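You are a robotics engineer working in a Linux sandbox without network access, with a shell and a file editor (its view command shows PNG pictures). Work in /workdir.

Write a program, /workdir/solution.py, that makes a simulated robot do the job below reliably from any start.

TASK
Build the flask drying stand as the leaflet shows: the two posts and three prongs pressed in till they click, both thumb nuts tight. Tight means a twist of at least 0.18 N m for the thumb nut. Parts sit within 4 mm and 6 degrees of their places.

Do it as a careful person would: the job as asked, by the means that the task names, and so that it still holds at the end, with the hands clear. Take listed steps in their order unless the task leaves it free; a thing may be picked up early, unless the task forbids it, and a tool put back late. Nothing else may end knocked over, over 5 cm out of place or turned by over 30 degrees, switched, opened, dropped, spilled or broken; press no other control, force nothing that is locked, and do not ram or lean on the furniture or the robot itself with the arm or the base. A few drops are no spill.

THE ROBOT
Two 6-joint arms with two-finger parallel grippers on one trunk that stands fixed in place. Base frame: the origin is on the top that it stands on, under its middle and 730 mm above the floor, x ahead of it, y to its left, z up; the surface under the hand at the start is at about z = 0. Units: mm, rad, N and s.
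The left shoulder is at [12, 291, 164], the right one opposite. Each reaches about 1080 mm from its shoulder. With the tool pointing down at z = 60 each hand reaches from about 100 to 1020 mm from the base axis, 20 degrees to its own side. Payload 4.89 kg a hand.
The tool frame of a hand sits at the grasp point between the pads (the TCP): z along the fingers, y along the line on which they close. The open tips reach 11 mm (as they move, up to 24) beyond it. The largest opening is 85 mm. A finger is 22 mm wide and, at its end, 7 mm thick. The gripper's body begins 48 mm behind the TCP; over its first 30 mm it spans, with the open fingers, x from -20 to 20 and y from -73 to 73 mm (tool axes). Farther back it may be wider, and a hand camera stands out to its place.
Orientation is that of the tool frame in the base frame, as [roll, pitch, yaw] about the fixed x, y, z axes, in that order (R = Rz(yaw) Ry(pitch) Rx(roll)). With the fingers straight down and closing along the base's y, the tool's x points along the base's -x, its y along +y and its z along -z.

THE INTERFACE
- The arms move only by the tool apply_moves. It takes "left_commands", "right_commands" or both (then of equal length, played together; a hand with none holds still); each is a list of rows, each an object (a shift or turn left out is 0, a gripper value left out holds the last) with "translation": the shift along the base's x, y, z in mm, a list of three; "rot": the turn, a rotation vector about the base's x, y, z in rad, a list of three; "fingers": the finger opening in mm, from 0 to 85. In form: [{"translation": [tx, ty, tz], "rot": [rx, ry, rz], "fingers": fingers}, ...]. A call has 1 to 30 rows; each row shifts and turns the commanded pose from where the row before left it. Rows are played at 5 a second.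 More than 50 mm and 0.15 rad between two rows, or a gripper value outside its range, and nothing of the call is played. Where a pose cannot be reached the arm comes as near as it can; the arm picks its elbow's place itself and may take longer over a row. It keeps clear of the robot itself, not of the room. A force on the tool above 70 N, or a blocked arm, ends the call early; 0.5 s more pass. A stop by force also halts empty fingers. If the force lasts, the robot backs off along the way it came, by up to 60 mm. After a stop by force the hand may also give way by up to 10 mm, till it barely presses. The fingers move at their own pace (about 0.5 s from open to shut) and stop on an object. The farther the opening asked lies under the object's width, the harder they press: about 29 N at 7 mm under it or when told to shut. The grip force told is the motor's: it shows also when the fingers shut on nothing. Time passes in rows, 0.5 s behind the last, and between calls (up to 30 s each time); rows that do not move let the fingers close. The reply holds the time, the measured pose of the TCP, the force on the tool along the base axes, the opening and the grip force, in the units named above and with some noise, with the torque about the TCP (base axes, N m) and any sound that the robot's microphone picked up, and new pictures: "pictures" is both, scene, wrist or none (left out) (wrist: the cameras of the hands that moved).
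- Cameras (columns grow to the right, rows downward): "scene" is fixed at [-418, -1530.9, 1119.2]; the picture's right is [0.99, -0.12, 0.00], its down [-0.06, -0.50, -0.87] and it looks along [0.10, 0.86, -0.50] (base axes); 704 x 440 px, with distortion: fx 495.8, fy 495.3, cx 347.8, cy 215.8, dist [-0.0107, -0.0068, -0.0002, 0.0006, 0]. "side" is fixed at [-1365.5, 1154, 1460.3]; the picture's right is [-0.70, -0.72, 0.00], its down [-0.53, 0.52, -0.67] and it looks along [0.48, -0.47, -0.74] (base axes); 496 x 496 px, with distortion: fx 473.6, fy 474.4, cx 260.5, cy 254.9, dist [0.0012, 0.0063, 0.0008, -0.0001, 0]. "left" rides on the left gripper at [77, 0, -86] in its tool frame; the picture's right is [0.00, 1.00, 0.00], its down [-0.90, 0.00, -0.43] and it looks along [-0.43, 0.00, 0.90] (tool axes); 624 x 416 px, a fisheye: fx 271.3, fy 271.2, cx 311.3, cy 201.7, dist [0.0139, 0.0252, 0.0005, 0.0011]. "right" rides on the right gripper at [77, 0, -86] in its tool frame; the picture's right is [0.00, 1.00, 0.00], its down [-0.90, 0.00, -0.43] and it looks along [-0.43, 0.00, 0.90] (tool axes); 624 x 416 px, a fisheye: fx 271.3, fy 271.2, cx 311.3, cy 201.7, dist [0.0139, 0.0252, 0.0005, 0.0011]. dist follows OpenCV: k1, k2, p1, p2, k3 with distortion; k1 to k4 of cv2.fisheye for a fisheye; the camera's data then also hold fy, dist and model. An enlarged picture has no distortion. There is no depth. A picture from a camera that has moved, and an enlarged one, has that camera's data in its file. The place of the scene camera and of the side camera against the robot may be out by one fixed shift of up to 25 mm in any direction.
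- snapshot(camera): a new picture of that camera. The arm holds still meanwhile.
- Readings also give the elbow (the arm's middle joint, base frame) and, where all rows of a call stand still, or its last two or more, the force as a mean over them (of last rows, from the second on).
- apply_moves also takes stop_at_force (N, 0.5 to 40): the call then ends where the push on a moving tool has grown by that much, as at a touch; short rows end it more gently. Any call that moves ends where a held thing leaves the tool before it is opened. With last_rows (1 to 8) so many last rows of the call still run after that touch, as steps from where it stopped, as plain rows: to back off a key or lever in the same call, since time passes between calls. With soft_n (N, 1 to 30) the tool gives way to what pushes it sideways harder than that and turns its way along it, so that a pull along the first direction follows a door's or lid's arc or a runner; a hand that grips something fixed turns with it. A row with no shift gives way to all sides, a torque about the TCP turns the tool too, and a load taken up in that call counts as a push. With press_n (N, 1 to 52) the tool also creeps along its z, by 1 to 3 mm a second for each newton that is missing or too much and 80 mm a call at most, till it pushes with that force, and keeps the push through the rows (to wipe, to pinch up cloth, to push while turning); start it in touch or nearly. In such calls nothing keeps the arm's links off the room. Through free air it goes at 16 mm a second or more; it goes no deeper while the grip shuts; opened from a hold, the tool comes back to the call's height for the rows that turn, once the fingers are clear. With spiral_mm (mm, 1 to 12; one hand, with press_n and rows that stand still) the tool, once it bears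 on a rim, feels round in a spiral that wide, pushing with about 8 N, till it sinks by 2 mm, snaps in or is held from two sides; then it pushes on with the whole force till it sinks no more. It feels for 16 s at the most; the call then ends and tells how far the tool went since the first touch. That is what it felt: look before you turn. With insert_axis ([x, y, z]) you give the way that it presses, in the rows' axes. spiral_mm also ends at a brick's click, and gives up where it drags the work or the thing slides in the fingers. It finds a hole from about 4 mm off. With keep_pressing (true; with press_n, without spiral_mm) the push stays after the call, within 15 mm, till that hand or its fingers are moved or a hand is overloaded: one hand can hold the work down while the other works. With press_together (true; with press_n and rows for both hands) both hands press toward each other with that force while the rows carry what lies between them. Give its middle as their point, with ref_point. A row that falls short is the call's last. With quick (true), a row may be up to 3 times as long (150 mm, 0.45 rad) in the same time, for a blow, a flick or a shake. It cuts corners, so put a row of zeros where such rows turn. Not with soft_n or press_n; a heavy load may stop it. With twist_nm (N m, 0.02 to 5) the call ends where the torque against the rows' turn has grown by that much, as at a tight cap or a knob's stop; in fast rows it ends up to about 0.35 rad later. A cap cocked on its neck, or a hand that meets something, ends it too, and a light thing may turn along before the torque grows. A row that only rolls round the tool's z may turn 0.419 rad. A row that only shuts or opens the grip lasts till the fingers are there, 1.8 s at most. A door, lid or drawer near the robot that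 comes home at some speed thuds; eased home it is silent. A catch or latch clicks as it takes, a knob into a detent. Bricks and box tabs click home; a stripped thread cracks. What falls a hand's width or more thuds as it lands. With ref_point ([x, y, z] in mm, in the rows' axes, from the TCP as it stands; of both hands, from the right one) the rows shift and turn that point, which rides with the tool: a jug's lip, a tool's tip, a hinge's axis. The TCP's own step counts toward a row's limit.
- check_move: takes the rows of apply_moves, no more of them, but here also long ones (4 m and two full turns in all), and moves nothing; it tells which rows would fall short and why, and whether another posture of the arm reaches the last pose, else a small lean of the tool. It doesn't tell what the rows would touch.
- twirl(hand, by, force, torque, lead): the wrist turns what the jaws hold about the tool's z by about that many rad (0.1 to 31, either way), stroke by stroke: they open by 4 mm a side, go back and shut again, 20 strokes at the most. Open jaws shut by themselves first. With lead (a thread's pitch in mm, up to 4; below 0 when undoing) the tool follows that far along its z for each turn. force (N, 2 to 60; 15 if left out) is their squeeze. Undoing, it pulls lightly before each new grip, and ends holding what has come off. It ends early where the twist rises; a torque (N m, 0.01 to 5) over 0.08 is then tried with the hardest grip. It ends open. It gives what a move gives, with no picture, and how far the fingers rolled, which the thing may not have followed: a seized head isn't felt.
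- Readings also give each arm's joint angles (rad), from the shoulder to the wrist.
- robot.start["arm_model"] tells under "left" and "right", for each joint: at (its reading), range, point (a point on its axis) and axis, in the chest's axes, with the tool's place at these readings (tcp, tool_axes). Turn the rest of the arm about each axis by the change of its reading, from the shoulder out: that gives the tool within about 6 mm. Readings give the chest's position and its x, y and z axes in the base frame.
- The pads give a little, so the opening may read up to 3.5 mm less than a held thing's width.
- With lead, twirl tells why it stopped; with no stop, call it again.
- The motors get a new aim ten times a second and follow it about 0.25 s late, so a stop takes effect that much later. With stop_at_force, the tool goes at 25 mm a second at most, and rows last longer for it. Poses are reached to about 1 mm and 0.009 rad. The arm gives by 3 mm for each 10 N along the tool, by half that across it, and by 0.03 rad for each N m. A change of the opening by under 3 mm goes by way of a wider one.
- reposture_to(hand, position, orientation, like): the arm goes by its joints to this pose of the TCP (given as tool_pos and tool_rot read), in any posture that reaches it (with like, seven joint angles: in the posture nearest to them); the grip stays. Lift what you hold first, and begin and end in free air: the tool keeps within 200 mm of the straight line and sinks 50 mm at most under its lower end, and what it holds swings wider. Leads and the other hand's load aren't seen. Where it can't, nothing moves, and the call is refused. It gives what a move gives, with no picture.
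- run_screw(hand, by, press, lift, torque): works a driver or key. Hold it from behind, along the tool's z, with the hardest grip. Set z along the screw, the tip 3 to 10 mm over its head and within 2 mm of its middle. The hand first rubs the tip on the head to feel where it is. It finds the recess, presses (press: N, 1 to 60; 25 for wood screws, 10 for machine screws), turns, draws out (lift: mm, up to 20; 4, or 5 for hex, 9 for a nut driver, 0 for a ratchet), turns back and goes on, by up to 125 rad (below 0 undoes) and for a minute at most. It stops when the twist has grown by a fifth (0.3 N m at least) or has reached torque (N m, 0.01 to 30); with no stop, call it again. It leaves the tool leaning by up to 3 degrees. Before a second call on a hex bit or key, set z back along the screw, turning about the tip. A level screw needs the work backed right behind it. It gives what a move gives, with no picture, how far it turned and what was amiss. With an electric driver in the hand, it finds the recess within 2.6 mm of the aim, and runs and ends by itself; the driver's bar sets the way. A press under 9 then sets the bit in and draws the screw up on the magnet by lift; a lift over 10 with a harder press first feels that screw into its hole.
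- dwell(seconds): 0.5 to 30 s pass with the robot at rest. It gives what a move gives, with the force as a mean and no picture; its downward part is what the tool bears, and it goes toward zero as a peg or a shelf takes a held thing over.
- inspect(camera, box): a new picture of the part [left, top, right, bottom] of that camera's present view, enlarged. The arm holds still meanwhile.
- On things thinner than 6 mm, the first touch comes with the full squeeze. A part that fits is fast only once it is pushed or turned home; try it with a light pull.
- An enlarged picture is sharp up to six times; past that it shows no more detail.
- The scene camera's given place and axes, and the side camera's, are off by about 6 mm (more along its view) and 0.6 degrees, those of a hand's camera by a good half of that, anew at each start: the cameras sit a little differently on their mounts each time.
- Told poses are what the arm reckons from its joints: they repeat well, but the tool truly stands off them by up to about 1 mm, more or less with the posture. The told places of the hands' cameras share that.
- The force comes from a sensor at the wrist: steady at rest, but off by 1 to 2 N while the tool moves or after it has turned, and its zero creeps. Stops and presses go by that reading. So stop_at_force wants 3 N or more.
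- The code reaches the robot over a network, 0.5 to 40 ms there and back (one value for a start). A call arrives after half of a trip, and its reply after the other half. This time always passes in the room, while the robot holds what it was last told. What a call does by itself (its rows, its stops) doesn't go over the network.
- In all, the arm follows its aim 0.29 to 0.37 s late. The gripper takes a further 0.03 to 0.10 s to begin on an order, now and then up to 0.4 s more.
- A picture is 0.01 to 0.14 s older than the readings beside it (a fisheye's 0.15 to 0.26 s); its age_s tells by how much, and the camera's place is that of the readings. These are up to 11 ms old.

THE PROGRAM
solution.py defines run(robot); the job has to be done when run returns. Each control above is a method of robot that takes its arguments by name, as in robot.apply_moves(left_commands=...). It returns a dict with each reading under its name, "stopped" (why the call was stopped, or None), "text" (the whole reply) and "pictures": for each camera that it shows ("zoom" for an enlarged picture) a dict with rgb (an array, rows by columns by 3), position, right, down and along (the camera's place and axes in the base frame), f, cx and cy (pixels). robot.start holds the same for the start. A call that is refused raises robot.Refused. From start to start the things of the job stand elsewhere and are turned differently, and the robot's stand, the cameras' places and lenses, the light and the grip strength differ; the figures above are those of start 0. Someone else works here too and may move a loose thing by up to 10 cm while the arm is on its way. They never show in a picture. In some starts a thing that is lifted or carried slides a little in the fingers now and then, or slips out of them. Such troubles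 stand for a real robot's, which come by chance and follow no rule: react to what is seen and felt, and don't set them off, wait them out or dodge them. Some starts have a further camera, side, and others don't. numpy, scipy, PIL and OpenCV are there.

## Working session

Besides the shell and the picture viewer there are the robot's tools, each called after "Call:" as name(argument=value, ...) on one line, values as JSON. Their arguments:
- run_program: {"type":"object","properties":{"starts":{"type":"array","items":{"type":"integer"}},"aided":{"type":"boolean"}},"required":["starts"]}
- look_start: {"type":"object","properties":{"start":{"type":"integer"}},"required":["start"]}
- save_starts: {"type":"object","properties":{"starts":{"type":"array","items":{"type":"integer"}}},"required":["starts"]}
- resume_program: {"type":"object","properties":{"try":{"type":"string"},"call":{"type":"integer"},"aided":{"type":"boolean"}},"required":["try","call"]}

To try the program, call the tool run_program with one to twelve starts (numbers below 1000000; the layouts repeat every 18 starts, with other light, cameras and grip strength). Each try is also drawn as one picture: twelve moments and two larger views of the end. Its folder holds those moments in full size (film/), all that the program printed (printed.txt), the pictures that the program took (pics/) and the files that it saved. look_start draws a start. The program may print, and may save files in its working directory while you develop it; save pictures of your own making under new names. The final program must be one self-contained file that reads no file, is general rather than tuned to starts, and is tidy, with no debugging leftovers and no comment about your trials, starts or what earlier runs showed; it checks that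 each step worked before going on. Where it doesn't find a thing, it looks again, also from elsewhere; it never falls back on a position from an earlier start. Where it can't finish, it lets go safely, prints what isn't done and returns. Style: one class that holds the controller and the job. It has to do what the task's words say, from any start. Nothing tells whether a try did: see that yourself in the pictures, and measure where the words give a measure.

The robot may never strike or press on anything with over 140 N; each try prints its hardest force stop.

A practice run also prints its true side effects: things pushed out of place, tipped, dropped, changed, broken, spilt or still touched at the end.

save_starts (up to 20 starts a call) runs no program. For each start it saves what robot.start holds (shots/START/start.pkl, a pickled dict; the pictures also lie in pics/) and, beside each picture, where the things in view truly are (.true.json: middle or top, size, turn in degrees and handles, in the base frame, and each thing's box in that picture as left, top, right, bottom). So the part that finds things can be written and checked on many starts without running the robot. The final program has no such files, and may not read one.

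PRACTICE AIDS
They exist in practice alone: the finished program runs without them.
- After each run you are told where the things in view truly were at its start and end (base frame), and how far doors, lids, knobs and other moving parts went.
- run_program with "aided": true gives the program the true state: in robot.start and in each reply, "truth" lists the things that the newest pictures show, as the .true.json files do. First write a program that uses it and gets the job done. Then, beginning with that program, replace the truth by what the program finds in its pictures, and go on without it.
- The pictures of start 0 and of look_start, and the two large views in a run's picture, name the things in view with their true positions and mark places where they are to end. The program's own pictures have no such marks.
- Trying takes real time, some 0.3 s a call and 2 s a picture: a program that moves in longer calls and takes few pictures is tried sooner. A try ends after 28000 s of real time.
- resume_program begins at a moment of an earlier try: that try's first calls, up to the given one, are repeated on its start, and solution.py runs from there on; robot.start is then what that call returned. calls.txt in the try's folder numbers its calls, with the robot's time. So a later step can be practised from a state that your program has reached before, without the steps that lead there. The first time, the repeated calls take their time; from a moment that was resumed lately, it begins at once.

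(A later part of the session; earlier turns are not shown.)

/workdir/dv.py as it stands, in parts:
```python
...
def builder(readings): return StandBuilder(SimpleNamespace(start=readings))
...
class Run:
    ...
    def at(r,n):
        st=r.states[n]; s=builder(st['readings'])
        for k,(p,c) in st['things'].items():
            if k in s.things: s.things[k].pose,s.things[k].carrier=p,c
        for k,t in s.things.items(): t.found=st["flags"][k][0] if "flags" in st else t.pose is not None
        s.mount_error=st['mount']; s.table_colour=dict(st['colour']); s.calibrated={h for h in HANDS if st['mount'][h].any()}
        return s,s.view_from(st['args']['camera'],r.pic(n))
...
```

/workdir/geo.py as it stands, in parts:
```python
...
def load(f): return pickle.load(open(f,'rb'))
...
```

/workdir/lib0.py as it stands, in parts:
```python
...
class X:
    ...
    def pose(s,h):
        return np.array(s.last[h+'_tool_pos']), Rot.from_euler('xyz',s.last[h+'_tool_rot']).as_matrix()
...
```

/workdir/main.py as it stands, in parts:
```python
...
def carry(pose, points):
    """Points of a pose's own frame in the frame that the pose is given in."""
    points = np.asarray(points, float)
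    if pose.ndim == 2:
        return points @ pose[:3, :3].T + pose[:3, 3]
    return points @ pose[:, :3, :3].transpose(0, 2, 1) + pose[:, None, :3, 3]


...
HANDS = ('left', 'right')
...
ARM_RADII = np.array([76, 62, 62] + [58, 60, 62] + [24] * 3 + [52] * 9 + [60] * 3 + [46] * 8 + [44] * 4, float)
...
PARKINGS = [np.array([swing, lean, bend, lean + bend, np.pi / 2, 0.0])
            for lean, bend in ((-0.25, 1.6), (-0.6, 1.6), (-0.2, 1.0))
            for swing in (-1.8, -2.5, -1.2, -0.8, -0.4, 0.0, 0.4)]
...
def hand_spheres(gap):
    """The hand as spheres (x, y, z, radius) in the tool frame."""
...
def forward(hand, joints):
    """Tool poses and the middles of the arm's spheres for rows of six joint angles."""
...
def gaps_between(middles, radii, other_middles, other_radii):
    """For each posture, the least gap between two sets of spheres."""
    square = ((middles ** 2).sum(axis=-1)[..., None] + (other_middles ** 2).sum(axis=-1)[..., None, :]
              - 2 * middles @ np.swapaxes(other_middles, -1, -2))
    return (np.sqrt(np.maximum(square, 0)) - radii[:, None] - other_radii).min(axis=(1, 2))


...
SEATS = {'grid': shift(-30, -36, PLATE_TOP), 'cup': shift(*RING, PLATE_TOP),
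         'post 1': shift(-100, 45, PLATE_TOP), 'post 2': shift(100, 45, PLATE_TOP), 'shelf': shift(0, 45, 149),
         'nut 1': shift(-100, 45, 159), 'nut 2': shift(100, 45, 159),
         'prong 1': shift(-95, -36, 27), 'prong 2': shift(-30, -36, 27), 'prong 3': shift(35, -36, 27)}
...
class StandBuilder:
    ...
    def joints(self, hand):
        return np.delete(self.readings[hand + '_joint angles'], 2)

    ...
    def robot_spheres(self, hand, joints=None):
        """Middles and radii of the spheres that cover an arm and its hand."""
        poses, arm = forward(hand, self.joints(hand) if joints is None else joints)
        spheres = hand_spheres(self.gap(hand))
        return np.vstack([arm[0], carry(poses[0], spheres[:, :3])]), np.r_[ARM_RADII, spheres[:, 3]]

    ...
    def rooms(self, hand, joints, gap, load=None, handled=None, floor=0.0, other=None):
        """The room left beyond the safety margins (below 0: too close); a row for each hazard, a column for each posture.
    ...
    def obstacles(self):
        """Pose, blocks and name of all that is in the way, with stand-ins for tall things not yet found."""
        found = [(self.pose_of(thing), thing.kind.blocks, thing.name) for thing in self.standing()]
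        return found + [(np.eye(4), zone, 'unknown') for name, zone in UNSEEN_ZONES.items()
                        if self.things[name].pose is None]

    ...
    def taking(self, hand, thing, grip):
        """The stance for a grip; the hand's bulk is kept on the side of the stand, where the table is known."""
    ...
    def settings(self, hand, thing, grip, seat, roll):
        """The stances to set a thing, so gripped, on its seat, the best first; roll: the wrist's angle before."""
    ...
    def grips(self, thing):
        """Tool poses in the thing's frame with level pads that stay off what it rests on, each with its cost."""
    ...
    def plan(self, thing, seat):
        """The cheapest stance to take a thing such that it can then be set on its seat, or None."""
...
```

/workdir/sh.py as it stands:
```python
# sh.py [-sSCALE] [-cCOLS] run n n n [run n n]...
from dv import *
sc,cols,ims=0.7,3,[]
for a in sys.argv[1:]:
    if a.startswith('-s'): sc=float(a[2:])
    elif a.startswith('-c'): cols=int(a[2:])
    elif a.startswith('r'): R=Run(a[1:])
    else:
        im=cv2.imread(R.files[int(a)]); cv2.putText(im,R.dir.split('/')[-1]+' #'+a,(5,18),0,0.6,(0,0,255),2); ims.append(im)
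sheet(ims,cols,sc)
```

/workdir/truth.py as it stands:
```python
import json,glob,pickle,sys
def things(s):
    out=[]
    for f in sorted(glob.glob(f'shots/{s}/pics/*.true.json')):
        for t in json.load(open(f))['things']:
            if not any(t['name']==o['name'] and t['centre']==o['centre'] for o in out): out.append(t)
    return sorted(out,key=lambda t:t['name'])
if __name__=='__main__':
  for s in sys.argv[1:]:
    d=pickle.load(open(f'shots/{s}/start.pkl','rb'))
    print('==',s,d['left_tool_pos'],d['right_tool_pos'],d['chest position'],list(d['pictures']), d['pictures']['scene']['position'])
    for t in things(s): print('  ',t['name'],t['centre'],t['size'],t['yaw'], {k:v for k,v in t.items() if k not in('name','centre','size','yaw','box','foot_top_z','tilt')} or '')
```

Call:
run_program(starts=[3,10], aided=true)

```text
start 3: the program ran to its end; ended at 239 s after 125 calls; force stops 0; side effects: dry grid is still touched; picture: runs/017_start3/film.png
truly, at the start (base frame, mm): drying stand base middle [169.0, 81.0, 26.0], turned -96.0 degrees; draining grid middle [254.0, 349.0, 5.0], turned 14.0 degrees; slotted shelf middle [352.0, 119.0, 5.0], turned 68.0 degrees; brush cup middle [435.0, -50.0, 35.0], turned 14.0 degrees; flask prong middle [472.0, -255.0, 70.0], turned -93.0 degrees; flask prong middle [469.0, -305.0, 70.0], turned -93.0 degrees; flask prong middle [466.0, -355.0, 70.0], turned -93.0 degrees; square post middle [477.0, -155.0, 78.0], turned -93.0 degrees; thumb nut middle [484.0, 135.0, 9.0], turned -121.0 degrees; square post middle [475.0, -205.0, 78.0], turned -93.0 degrees; thumb nut middle [263.0, -186.0, 9.0], turned -94.0 degrees; drying stand leaflet middle [644.0, 79.0, 133.0], turned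 -91.0 degrees; peg holder middle [472.0, -255.0, 9.0], turned -93.0 degrees; bud vase middle [680.0, -430.0, 75.0], turned -90.0 degrees; paper napkins middle [670.0, 510.0, 66.0], turned -78.0 degrees
truly, at the end (base frame, mm): drying stand base middle [169.0, 75.0, 26.0], turned -95.0 degrees; draining grid middle [135.0, 123.0, 55.0], turned 85.0 degrees; slotted shelf middle [352.0, 119.0, 5.0], turned 68.0 degrees; brush cup middle [435.0, -50.0, 35.0], turned 14.0 degrees; flask prong middle [472.0, -255.0, 70.0], turned -93.0 degrees; flask prong middle [469.0, -305.0, 70.0], turned -93.0 degrees; flask prong middle [466.0, -355.0, 70.0], turned -93.0 degrees; square post middle [477.0, -155.0, 78.0], turned -93.0 degrees; thumb nut middle [484.0, 135.0, 9.0], turned -121.0 degrees; square post middle [475.0, -205.0, 78.0], turned -93.0 degrees; thumb nut middle [263.0, -186.0, 9.0], turned -94.0 degrees
Setback: a move ended early: fell short
Setback: a move ended early: fell short
Setback: a move ended early: fell short
Setback: the grid did not go home
Setback: the grid did not go home
Setback: the grid did not go home
Setback: found no way to handle the grid
Setback: found no way to handle the grid
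Setback: found no way to handle the grid
Setback: found no way to handle the grid
Setback: found no way to handle the grid
Setback: found no way to handle the grid
Not done: grid, cup, post 1, post 2, shelf, nut 1, nut 2, prong 1, prong 2, prong 3

start 10: the program ran to its end; ended at 630 s after 384 calls; force stops 0; side effects: none; picture: runs/017_start10/film.png
truly, at the start (base frame, mm): drying stand base middle [352.0, 126.0, 26.0], turned -94.0 degrees; draining grid middle [125.0, 248.0, 5.0], turned -28.0 degrees; slotted shelf middle [454.0, 431.0, 5.0], turned -90.0 degrees; brush cup middle [600.0, -308.0, 35.0], turned 3.0 degrees; flask prong middle [370.0, -233.0, 70.0], turned -109.0 degrees; flask prong middle [353.0, -281.0, 70.0], turned -109.0 degrees; flask prong middle [337.0, -328.0, 70.0], turned -109.0 degrees; square post middle [402.0, -139.0, 78.0], turned -109.0 degrees; thumb nut middle [193.0, -404.0, 9.0], turned -15.0 degrees; square post middle [386.0, -186.0, 78.0], turned -109.0 degrees; thumb nut middle [180.0, -288.0, 9.0], turned 138.0 degrees; drying stand leaflet middle [585.0, 35.0, 133.0], turned -82.0 degrees; bud vase middle [680.0, -430.0, 75.0], turned -90.0 degrees; peg holder middle [370.0, -233.0, 9.0], turned -109.0 degrees
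truly, at the end (base frame, mm): drying stand base middle [351.0, 128.0, 26.0], turned -93.0 degrees; draining grid middle [316.0, 160.0, 29.0], turned -93.0 degrees; slotted shelf middle [395.0, 126.0, 154.0], turned -93.0 degrees; brush cup middle [310.0, 33.0, 59.0], turned 1.0 degrees; flask prong middle [370.0, -233.0, 70.0], turned -109.0 degrees; flask prong middle [353.0, -281.0, 70.0], turned -109.0 degrees; flask prong middle [337.0, -328.0, 70.0], turned -109.0 degrees; square post middle [401.0, 225.0, 97.0], turned -94.0 degrees; thumb nut middle [401.0, 225.0, 168.0], turned -23.0 degrees; square post middle [390.0, 26.0, 97.0], turned -93.0 degrees; thumb nut middle [180.0, -288.0, 9.0], turned 138.0 degrees
Setback: found no way to press on the nut 1
Setback: found no way to press on the nut 1
Setback: found no way to press on the nut 1
Setback: found no way to press on the nut 1
Setback: found no way to press on the nut 1
Not done: nut 1, nut 2, prong 1, prong 2, prong 3
```

```bash
cd /workdir; n=$(grep -n -m1 "> bring grid" runs/017_start3/log.txt | cut -d: -f1); sed -n "$n,$((n+62))p" runs/017_start3/log.txt | grep -v inspect | sed -E "s/^ +//; s/ +/ /g" | cut -c1-170; echo; n=$(grep -n -m1 "> insert nut" runs/017_start10/log.txt | cut -d: -f1); sed -n "$n,$((n+54))p" runs/017_start10/log.txt | sed -E "s/^ +//; s/stopped in row ([0-9]+) \([a-z]+ hand\): /r\1 /; s/ +/ /g; s/'//g; s/; the commanded.*//" | cut -c1-150
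```

```text
> bring grid right base
#73 t128 mv6 l [459.3, 443.6, 420.1] F [-0.1, -0.9, 0.4] Tz 0.02 g 85.2 
#74 t131 mv9 r [184.8, 199.4, 457.0] F [1.1, 1.3, 1.2] Tz -0.06 g 58.0 
< EXC bring RuntimeError('a move ended early: fell short')
< EXC install RuntimeError('a move ended early: fell short')
> install grid
> bring grid right base
#75 t132 mv4 r [226.0, 130.9, 404.7] F [0.8, 0.6, 0.2] Tz -0.02 g 58.0 
#76 t134 mv7 r [137.3, 113.6, 230.9] F [1.7, 1.0, 2.1] Tz -0.02 g 58.0 
#77 snapshot right 
> measure_in_hand grid right
fit grid q 0.09 seen 0.65 moved [0.04 0.56 1.12] [ 2. -0. -0.] 
fit grid q 0.09 seen 0.69 moved [0.06 0.54 0.7 ] [21. -2. 0.] 
fit grid q 0.03 seen 0.80 moved [0.09 0.75 1.31] [ 7. -1. -0.] 
fit grid q 0.13 seen 0.96 moved [-0.08 -0.86 -1.06] [-11. 1. 0.] 
fit grid q 0.10 seen 0.97 moved [-0.04 -0.19 -0.07] [-1. 0. -0.] 
< measure_in_hand None at [137.3 113.8 212.8] yaw 83.9 tilt 0.4 | TRUE d [-0.7 -9.2 -3.2] yaw 66.0 tilt 66 inhand [ 0. -0.02 23.09] pitch -0.2
> measure_base right
> track base
fit base q 0.90 seen 0.42 moved [-0.59 -0.64 -0.04] [-0. 1. 7.] 
< track True at [168.5 80.3 26. ] yaw -95.6 tilt 0.1 | TRUE d [-0.5 -0.7 -0. ] yaw -96.0 tilt 0 
#79 t137 mv9 r [135.4, 118.6, 79.7] F [2.6, 15.0, 9.4] Tz -0.03 g 56.0 
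< EXC bring RuntimeError('a move ended early: fell short')
< EXC install RuntimeError('a move ended early: fell short')
> install grid
> bring grid right base
#80 t139 mv5 r [134.8, 110.4, 227.5] F [2.2, -0.4, -0.2] Tz -0.09 g 56.0 
< EXC bring RuntimeError('a move ended early: fell short')
< EXC install RuntimeError('a move ended early: fell short')
> install grid
> bring grid right base
#81 t143 mv16 l [105.4, 818.7, 419.4] F [0.8, -3.5, 1.1] Tz 0.03 g 85.2 
#82 snapshot right 
> measure_in_hand grid right
fit grid q 0.10 seen 0.65 moved [0.01 0.02 0.08] [-0. 0. 0.] 
fit grid q 0.13 seen 0.71 moved [0.07 0.61 0.96] [ 8. -1. 0.] 
fit grid q 0.13 seen 0.88 moved [-0.1 -0.88 -0.93] [-27. 3. 0.] 
fit grid q 0.12 seen 0.90 moved [0.06 0.81 0.72] [16. -1. -0.] 
fit grid q 0.11 seen 0.97 moved [0.02 0.13 0.02] [ 3. -0. -0.] 
< measure_in_hand None at [134.7 110.7 210.1] yaw 84.4 tilt 0.1 | TRUE d [ -1.3 -13.3 6.1] yaw 84.0 tilt 22 inhand [ 0. -0.02 23.09] pitch -0.2
> measure_base right
> track base
fit base q 0.51 seen 0.39 moved [-0.15 -2.59 0.01] [ 0. 0. 18.] 
> spot base 25
cand base (25,) [(0.39, 175.0, 82.0), (0.29, 192.0, 81.0), (0.26, 178.0, 61.0)]
< spot False at [168.5 80.3 26. ] yaw -95.6 tilt 0.1 | TRUE d [-0.5 5.3 -0. ] yaw -95.0 tilt 0 
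> spot base 130
cand base (130,) [(0.56, 246.0, 8.0), (0.56, 247.0, -6.0), (0.55, 220.0, 10.0)]
< spot False at [168.5 80.3 26. ] yaw -95.6 tilt 0.1 | TRUE d [-0.5 5.3 -0. ] yaw -95.0 tilt 0 
< track False at [168.5 80.3 26. ] yaw -95.6 tilt 0.1 | TRUE d [-0.5 5.3 -0. ] yaw -95.0 tilt 0 
#84 t145 mv4 r [49.9, 119.2, 228.8] F [1.7, 1.0, 1.9] Tz -0.05 g 56.0 
#85 snapshot right 
> track base
fit base q 0.27 seen 0.92 moved [-0.15 -1.85 0.08] [-0. 0. 11.] 
> spot base 25
cand base (25,) [(0.89, 175.0, 77.0), (0.69, 158.0, 76.0), (0.56, 159.0, 88.0)]
fit base q 0.76 seen 0.93 moved [-6.66 -1.49 0.11] [-1. -1. 9.] 
< spot True at [168.7 75.4 26.1] yaw -94.7 tilt 0.0 | TRUE d [-0.3 0.4 0.1] yaw -95.0 tilt 0 
< track True at [168.7 75.4 26.1] yaw -94.7 tilt 0.0 | TRUE d [-0.3 0.4 0.1] yaw -95.0 tilt 0 

> insert nut 1 left
#260 t394 mv4 l {stop_at_force: 4.5} [403.5, 224.3, 191.1] F [-2.3, 0.4, -2.4] Tz -0.03 g 26.9 STOP r4 the force on the tool changed by as much as was
#261 t396 mv5 l {press_n: 5} [403.6, 224.5, 191.1] F [-3.9, -2.4, 5.0] Tz -0.03 g 26.9 
> tighten nut 1 left
#262 t399 mv10 l {twist_nm: 0.15} [403.3, 224.1, 190.7] F [4.1, -9.2, -2.0] Tz -0.07 g 26.9 
#263 t402 mv11 l [403.5, 224.7, 189.4] F [0.3, -0.3, -0.3] Tz -0.01 g 37.8 
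#264 t406 mv13 l {twist_nm: 0.15} [403.2, 223.8, 188.3] F [4.4, -5.6, -1.6] Tz -0.04 g 27.3 
#265 t409 mv11 l [403.3, 223.8, 187.9] F [0.3, -0.7, 0.0] Tz 0.01 g 37.8 
#266 t413 mv13 l {twist_nm: 0.15} [403.4, 224.0, 188.5] F [3.3, -3.2, -4.5] Tz -0.06 g 27.3 
#267 t416 mv11 l [403.7, 223.8, 187.9] F [-0.1, 0.4, 0.3] Tz -0.01 g 37.8 
#268 t419 mv13 l {twist_nm: 0.15} [403.3, 224.0, 188.8] F [5.6, -5.4, -4.7] Tz -0.07 g 27.3 
#269 t422 mv11 l [403.5, 223.9, 188.7] F [0.0, 0.9, -0.2] Tz 0.01 g 37.8 
#270 t426 mv13 l {twist_nm: 0.15} [403.4, 224.0, 188.4] F [6.0, -5.7, -1.6] Tz -0.06 g 27.3 
#271 t429 mv11 l [403.8, 223.9, 187.7] F [-0.1, -0.4, 0.0] Tz -0.01 g 37.8 
#272 t433 mv13 l {twist_nm: 0.15} [403.8, 223.9, 188.6] F [5.6, -6.2, -4.5] Tz -0.06 g 27.7 
#273 t436 mv11 l [403.9, 223.9, 188.5] F [0.4, -0.6, 0.4] Tz 0.0 g 38.2 
#274 t439 mv13 l {twist_nm: 0.15} [403.8, 224.0, 188.2] F [5.5, -4.8, -1.6] Tz -0.04 g 27.7 
#275 t443 mv11 l [403.7, 224.0, 187.5] F [-0.1, 1.0, -0.1] Tz -0.01 g 38.2 
#276 t446 mv13 l {twist_nm: 0.15} [403.9, 224.1, 188.2] F [6.2, -5.9, -4.8] Tz -0.04 g 27.7 
#277 t449 mv11 l [404.0, 224.0, 188.1] F [0.3, -0.4, -0.2] Tz 0.01 g 38.2 
#278 t453 mv13 l {twist_nm: 0.15} [403.8, 224.1, 187.8] F [4.7, -5.3, -1.6] Tz -0.06 g 27.7 
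#279 t456 mv11 l [404.3, 223.8, 187.1] F [-0.1, -0.2, -0.6] Tz 0.0 g 38.2 
#280 t460 mv13 l {twist_nm: 0.15} [403.3, 224.9, 187.9] F [8.8, -1.3, -4.9] Tz -0.05 g 27.7 
#281 t463 mv11 l [403.2, 223.8, 187.5] F [0.3, 0.2, -0.1] Tz 0.0 g 37.4 
#282 t467 mv13 l {twist_nm: 0.15} [403.4, 224.3, 188.2] F [7.4, -1.1, -4.3] Tz -0.04 g 27.7 
#283 t470 mv11 l [403.1, 223.3, 188.3] F [0.3, 0.0, 0.6] Tz 0.0 g 37.4 
#284 t474 mv13 l {twist_nm: 0.15} [403.5, 224.1, 187.8] F [3.0, -9.1, -1.8] Tz -0.04 g 27.7 
#285 t477 mv11 l [403.8, 224.9, 187.8] F [-0.3, -1.2, 0.1] Tz 0.01 g 37.4 
#286 t481 mv13 l {twist_nm: 0.15} [403.7, 224.2, 188.1] F [4.8, -3.8, -2.6] Tz -0.05 g 28.1 
#287 t484 mv11 l [403.8, 224.2, 187.5] F [-0.4, 1.0, 0.0] Tz 0.0 g 37.4 
#288 t488 mv13 l {twist_nm: 0.15} [403.6, 224.1, 188.2] F [5.8, -5.7, -4.9] Tz -0.07 g 28.1 
#289 t491 mv11 l [403.7, 224.1, 188.1] F [0.0, -0.1, -0.6] Tz -0.01 g 37.4 
#290 t493 mv13 l {twist_nm: 0.15} [403.8, 224.1, 188.0] F [2.9, -2.1, -2.8] Tz -0.27 g 28.1 STOP r10 the torque grew by the amount asked
#291 t496 mv11 l [404.0, 224.1, 187.8] F [-1.7, 1.7, 1.7] Tz 0.03 g 37.8 
#292 t499 mv7 l [404.0, 223.9, 189.4] F [-2.9, 1.7, 4.3] Tz 0.03 g 28.1 
#293 t501 mv7 l [403.9, 223.9, 189.3] F [-3.5, 0.7, 4.8] Tz 0.33 g 28.1 
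#294 t503 mv5 l [403.9, 223.9, 189.2] F [-1.2, 1.2, 1.5] Tz 0.02 g 37.8 HEARD pop
#295 t504 mv2 l [403.9, 223.9, 189.2] F [-1.0, 0.8, 1.3] Tz 0.03 g 46.0 
#296 t506 mv2 l [403.6, 224.0, 208.0] F [-0.8, 1.0, 1.2] Tz 0.0 g 46.0 
> push_home nut 1
#297 t506 mv1 l [403.6, 224.0, 229.2] F [-1.6, 1.2, 1.1] Tz 0.01 g 46.0 
< EXC push_home RuntimeError(found no way to press on the nut 1)
< EXC install RuntimeError(found no way to press on the nut 1)
> install nut 1
> pick nut 1
plan nut 1 (left, array([404., 224., 186.]), tilt 0, cost 0.2) 1.1s
#298 t510 mv8 l [404.2, 223.8, 235.7] F [0.6, -0.5, 0.1] Tz -0.02 g 46.0 
#299 t511 mv2 l [404.3, 223.8, 235.7] F [0.7, -1.0, 0.0] Tz -0.01 g 46.0 
#300 snapshot left 
> track nut 1
#301 inspect left [272, 172, 342, 242] 
fit nut 1 q 0.82 seen 1.00 moved [-0.97 0.24 0.11] [ 0. -0. -2.] 
< track True at [402.7 224.2 168.4] yaw 26.7 tilt 0.1 | TRUE d [-0.3 0.2 0.4] yaw -24.0 tilt 0 
#302 t512 mv3 l [402.7, 224.4, 215.4] F [-0.7, -0.8, 0.3] Tz 0.02 g 46.0 
#303 snapshot left 
```

```bash
cd /workdir && n=$(grep -n -m1 "> bring grid" runs/017_start3/log.txt | cut -d: -f1); sed -n "$((n-28)),$((n))p" runs/017_start3/log.txt | grep -v -E "inspect|fit|> track" | sed -E "s/^ +//; s/ +/ /g" | cut -c1-170; python3 sh.py -s1 -c2 r017_start3 77 82; ls runs/017_start3/film
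```

```text
< spot True at [ 261.9 -183.8 9. ] yaw -0.0 tilt 0.0 | TRUE d [-1.1 2.2 0. ] yaw -94.0 tilt 0 
> install grid
> pick grid
plan grid ('right', array([254., 351., 23.]), 'tilt 0', 'cost 0.7') 1.3s
#56 t98 mv29 l [437.1, 286.1, 419.9] F [0.2, -0.2, 0.3] Tz 0.0 g 85.2 
#57 t101 mv12 r [228.7, -482.3, 574.3] F [-2.5, -2.3, -3.7] Tz 0.15 g 85.2 
#58 t107 mv30 r [214.1, 207.5, 352.7] F [0.3, 0.0, 0.2] Tz 0.04 g 85.2 
#59 t108 mv2 r [155.4, 234.4, 334.1] F [0.8, -0.1, 0.3] Tz 0.0 g 85.2 
#60 t111 mv8 r [254.5, 351.2, 231.0] F [0.1, -0.1, 0.2] Tz -0.01 g 85.2 
#61 t112 mv2 r [254.4, 351.2, 231.0] F [0.3, -0.1, 0.4] Tz -0.01 g 74.0 
#62 snapshot right 
< track True at [253.5 349.6 5.3] yaw 13.8 tilt 0.1 | TRUE d [-0.5 0.6 0.3] yaw 14.0 tilt 0 
#64 t115 mv10 r [253.8, 349.4, 53.3] F [0.2, -0.1, 0.4] Tz 0.0 g 74.0 
#65 snapshot right 
< track True at [252.9 349.1 5.8] yaw 13.8 tilt 0.0 | TRUE d [-1.1 0.1 0.8] yaw 14.0 tilt 0 
> grasp grid right
#66 t116 mv3 r [253.2, 350.0, 53.2] F [0.2, -0.7, 0.5] Tz -0.01 g 74.0 
#67 t118 mv3 r [252.6, 348.1, 53.0] F [0.3, 0.4, 0.4] Tz 0.01 g 74.0 
#68 t119 mv3 r [252.7, 349.2, 52.9] F [0.3, -0.2, 0.6] Tz 0.0 g 74.0 
#69 t121 mv8 r {'stop_at_force': 7} [252.7, 349.3, 23.8] F [0.3, -0.3, 0.4] Tz 0.01 g 74.0 
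#70 t123 mv2 r [252.8, 349.4, 23.9] F [0.1, 0.0, 1.3] Tz 0.0 g 56.0 
#71 t125 mv3 r [253.0, 349.0, 53.2] F [0.2, -0.2, -0.9] Tz -0.02 g 56.0 
#72 t126 mv5 r [253.0, 348.7, 232.1] F [0.2, -0.1, -0.9] Tz -0.02 g 56.0 
> bring grid right base
00_0s.png
01_21s.png
02_42s.png
03_56s.png
04_72s.png
05_85s.png
06_115s.png
07_128s.png
08_145s.png
09_172s.png
10_217s.png
11_239s.png
```

View /workdir/v/a.png

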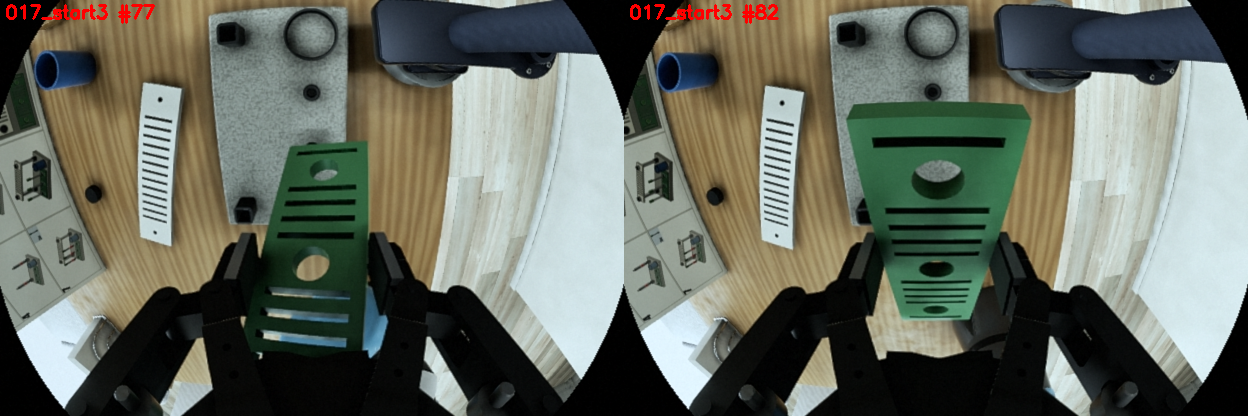

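```bash
cd /workdir && python3 - <<'E'
import cv2,numpy as np
a=[cv2.imread('runs/017_start3/film/'+f) for f in('06_115s.png','07_128s.png')]
print(a[0].shape); cv2.imwrite('v/a.png',np.hstack(a))
from dv import *
R=Run('017_start3')
for n in(65,77): s,v=R.at(n); print(s.joints('left'),s.joints('right'))
s,v=R.at(65); g=s.things['grid']
for h in HANDS:
    for off,sl,grip in sorted(s.grips(g),key=lambda o:o[0]+o[1])[:14]:
        t=s.taking(h,g,grip)
        if t:
            st=s.settings(h,g,grip,s.things['base'].pose@SEATS['grid'],t.postures[0,5])
            print(h,off,'%.2f'%sl,'%.2f'%t.cost,st and '%.2f'%st[0].cost,t.postures[0],s.rooms(h,t.postures,74,handled='grid').min())
E
```

```text
(400, 640, 3)
[ 0.   -0.25  1.6   1.35  1.57 -0.  ] [1.15 0.85 1.11 1.96 1.57 0.92]
[-0.4  -0.26  1.6   1.36  1.57  0.  ] [ 1.18  0.11  1.76  1.88  1.57 -0.29]
left 0.8 0.00 0.79 0.36 [-0.33 -0.3   2.76  2.46  1.57 -0.09] 6.707410646679557
right 0.0 0.00 0.09 0.42 [1.15 0.88 1.13 2.02 1.57 0.91] 6.707410646679502
right 0.0 0.00 0.09 0.49 [ 1.15  0.88  1.13  2.02  1.57 -2.23] 6.707410646679502
right 0.4 0.00 0.04 0.55 [1.19 0.85 1.19 2.04 1.57 0.94] 6.707410646679364
right 0.4 0.00 0.04 0.39 [ 1.19  0.85  1.19  2.04  1.57 -2.2 ] 6.707410646679364
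right 0.4 0.00 0.15 0.32 [1.12 0.92 1.06 1.98 1.57 0.88] 6.707410646679536
right 0.4 0.00 0.15 0.62 [ 1.12  0.92  1.06  1.98  1.57 -2.26] 6.707410646679536
right 0.8 0.00 0.00 0.70 [1.22 0.82 1.25 2.07 1.57 0.98] 6.188636285147794
right 0.8 0.00 0.00 0.38 [ 1.22  0.82  1.25  2.07  1.57 -2.17] 6.707410646679561
right 0.8 0.00 0.20 0.30 [1.1  0.96 0.99 1.94 1.57 0.85] 6.707410646679616
right 0.8 0.00 0.20 0.76 [ 1.1   0.96  0.99  1.94  1.57 -2.29] 6.707410646679616
right 0.0 2.09 1.10 1.56 [1.22 0.85 1.26 2.26 1.79 0.96] 7.636095989683016
right 0.0 2.09 1.10 1.45 [ 1.22  0.85  1.26  2.26  1.79 -2.18] 7.636095989683014
right 0.0 2.10 1.60 1.37 [1.09 0.95 0.96 1.74 1.37 0.83] 7.640712691669863
right 0.0 2.10 1.60 1.63 [ 1.09  0.95  0.96  1.74  1.37 -2.31] 7.640712691669863
```

View /workdir/v/a.png

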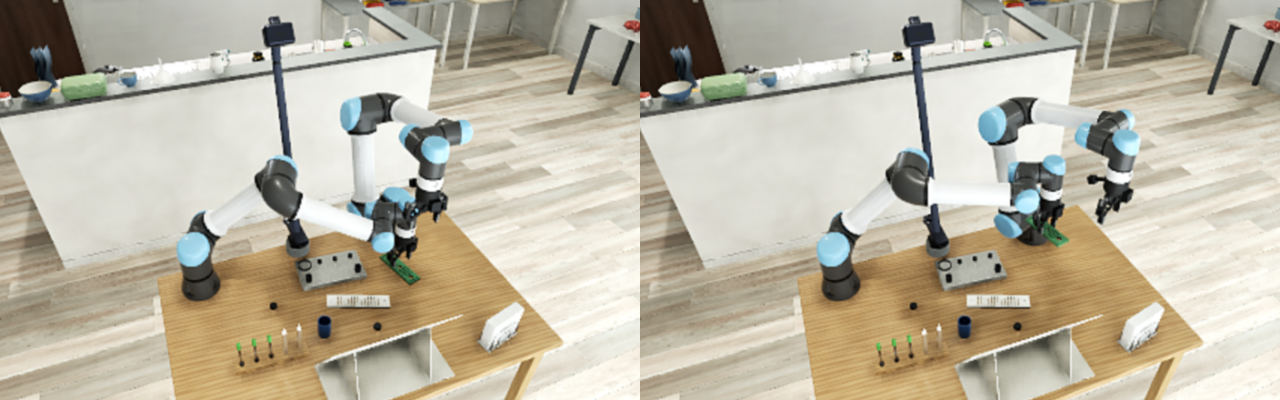

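```bash
cd /workdir && python3 - <<'E'
from dv import *
m=pickle.load(open('runs/017_start3/marks.pkl','rb')); k=sorted(m)[0]; st=m[k]
s=builder(st['readings'])
for n,t in s.things.items(): (t.pose,t.carrier),(t.found,t.done)=st['things'][n],st['flags'][n]
print(s.joints('left'),s.joints('right'))
g=s.things['grid']; p=s.plan(g,s.things['base'].pose@SEATS['grid']); print(p.hand,{h:[l[-1] for l in w] for h,w in p.ways.items()})
names=['hous','self','fore','other','mast','floor']+[o[2] for o in s.obstacles()]
hand='right'; postures=p.postures
poses, arm = forward(hand, postures); sp = hand_spheres(85)
mid, rad = np.concatenate([arm, carry(poses, sp[:, :3])], axis=1), np.r_[ARM_RADII, sp[:, 3]]
for parked in PARKINGS[:7]:
    o,r=s.robot_spheres('left',parked)
    a=s.rooms('left',np.linspace(s.joints('left'),parked,60),85,floor=195,other=s.joints('right')).min(axis=1)
    b=s.rooms('right',np.linspace(s.joints('right'),postures[-1],60),85,floor=195,other=parked).min(axis=1)
    print(parked[0],'gap %.0f'%gaps_between(mid,rad,o[3:],r[3:]).min(),[(n,round(x)) for n,x in zip(names,a) if x<0],[(n,round(x)) for n,x in zip(names,b) if x<25])
E
```

```text
[ 0.34 -0.12  1.47  1.34  1.57 -2.8 ] [-1.8  -0.25  1.6   1.35  1.58  0.  ]
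right {'left': [array([ 0.  , -0.25,  1.6 ,  1.35,  1.57,  0.  ])], 'right': [array([-1.77, -0.73,  1.29,  0.57,  1.39,  0.62]), array([1.22, 0.37, 1.15, 1.53, 1.56, 0.98]), array([1.15, 0.76, 0.81, 1.57, 1.57, 0.92])]}
-1.8 gap -49 [] [('other', -77), ('floor', 24), ('leaflet', 24)]
-2.5 gap 27 [] [('other', -1), ('floor', 24), ('leaflet', 24)]
-1.2 gap -69 [] [('other', -97), ('floor', 24), ('leaflet', 24)]
-0.8 gap -63 [] [('other', -45), ('floor', 24), ('leaflet', 24)]
-0.4 gap -12 [] [('other', 9), ('floor', 24), ('leaflet', 24)]
0.0 gap 30 [] [('other', -79), ('floor', 24), ('leaflet', 24)]
0.4 gap -23 [] [('other', -92), ('floor', 24), ('leaflet', 24)]
```

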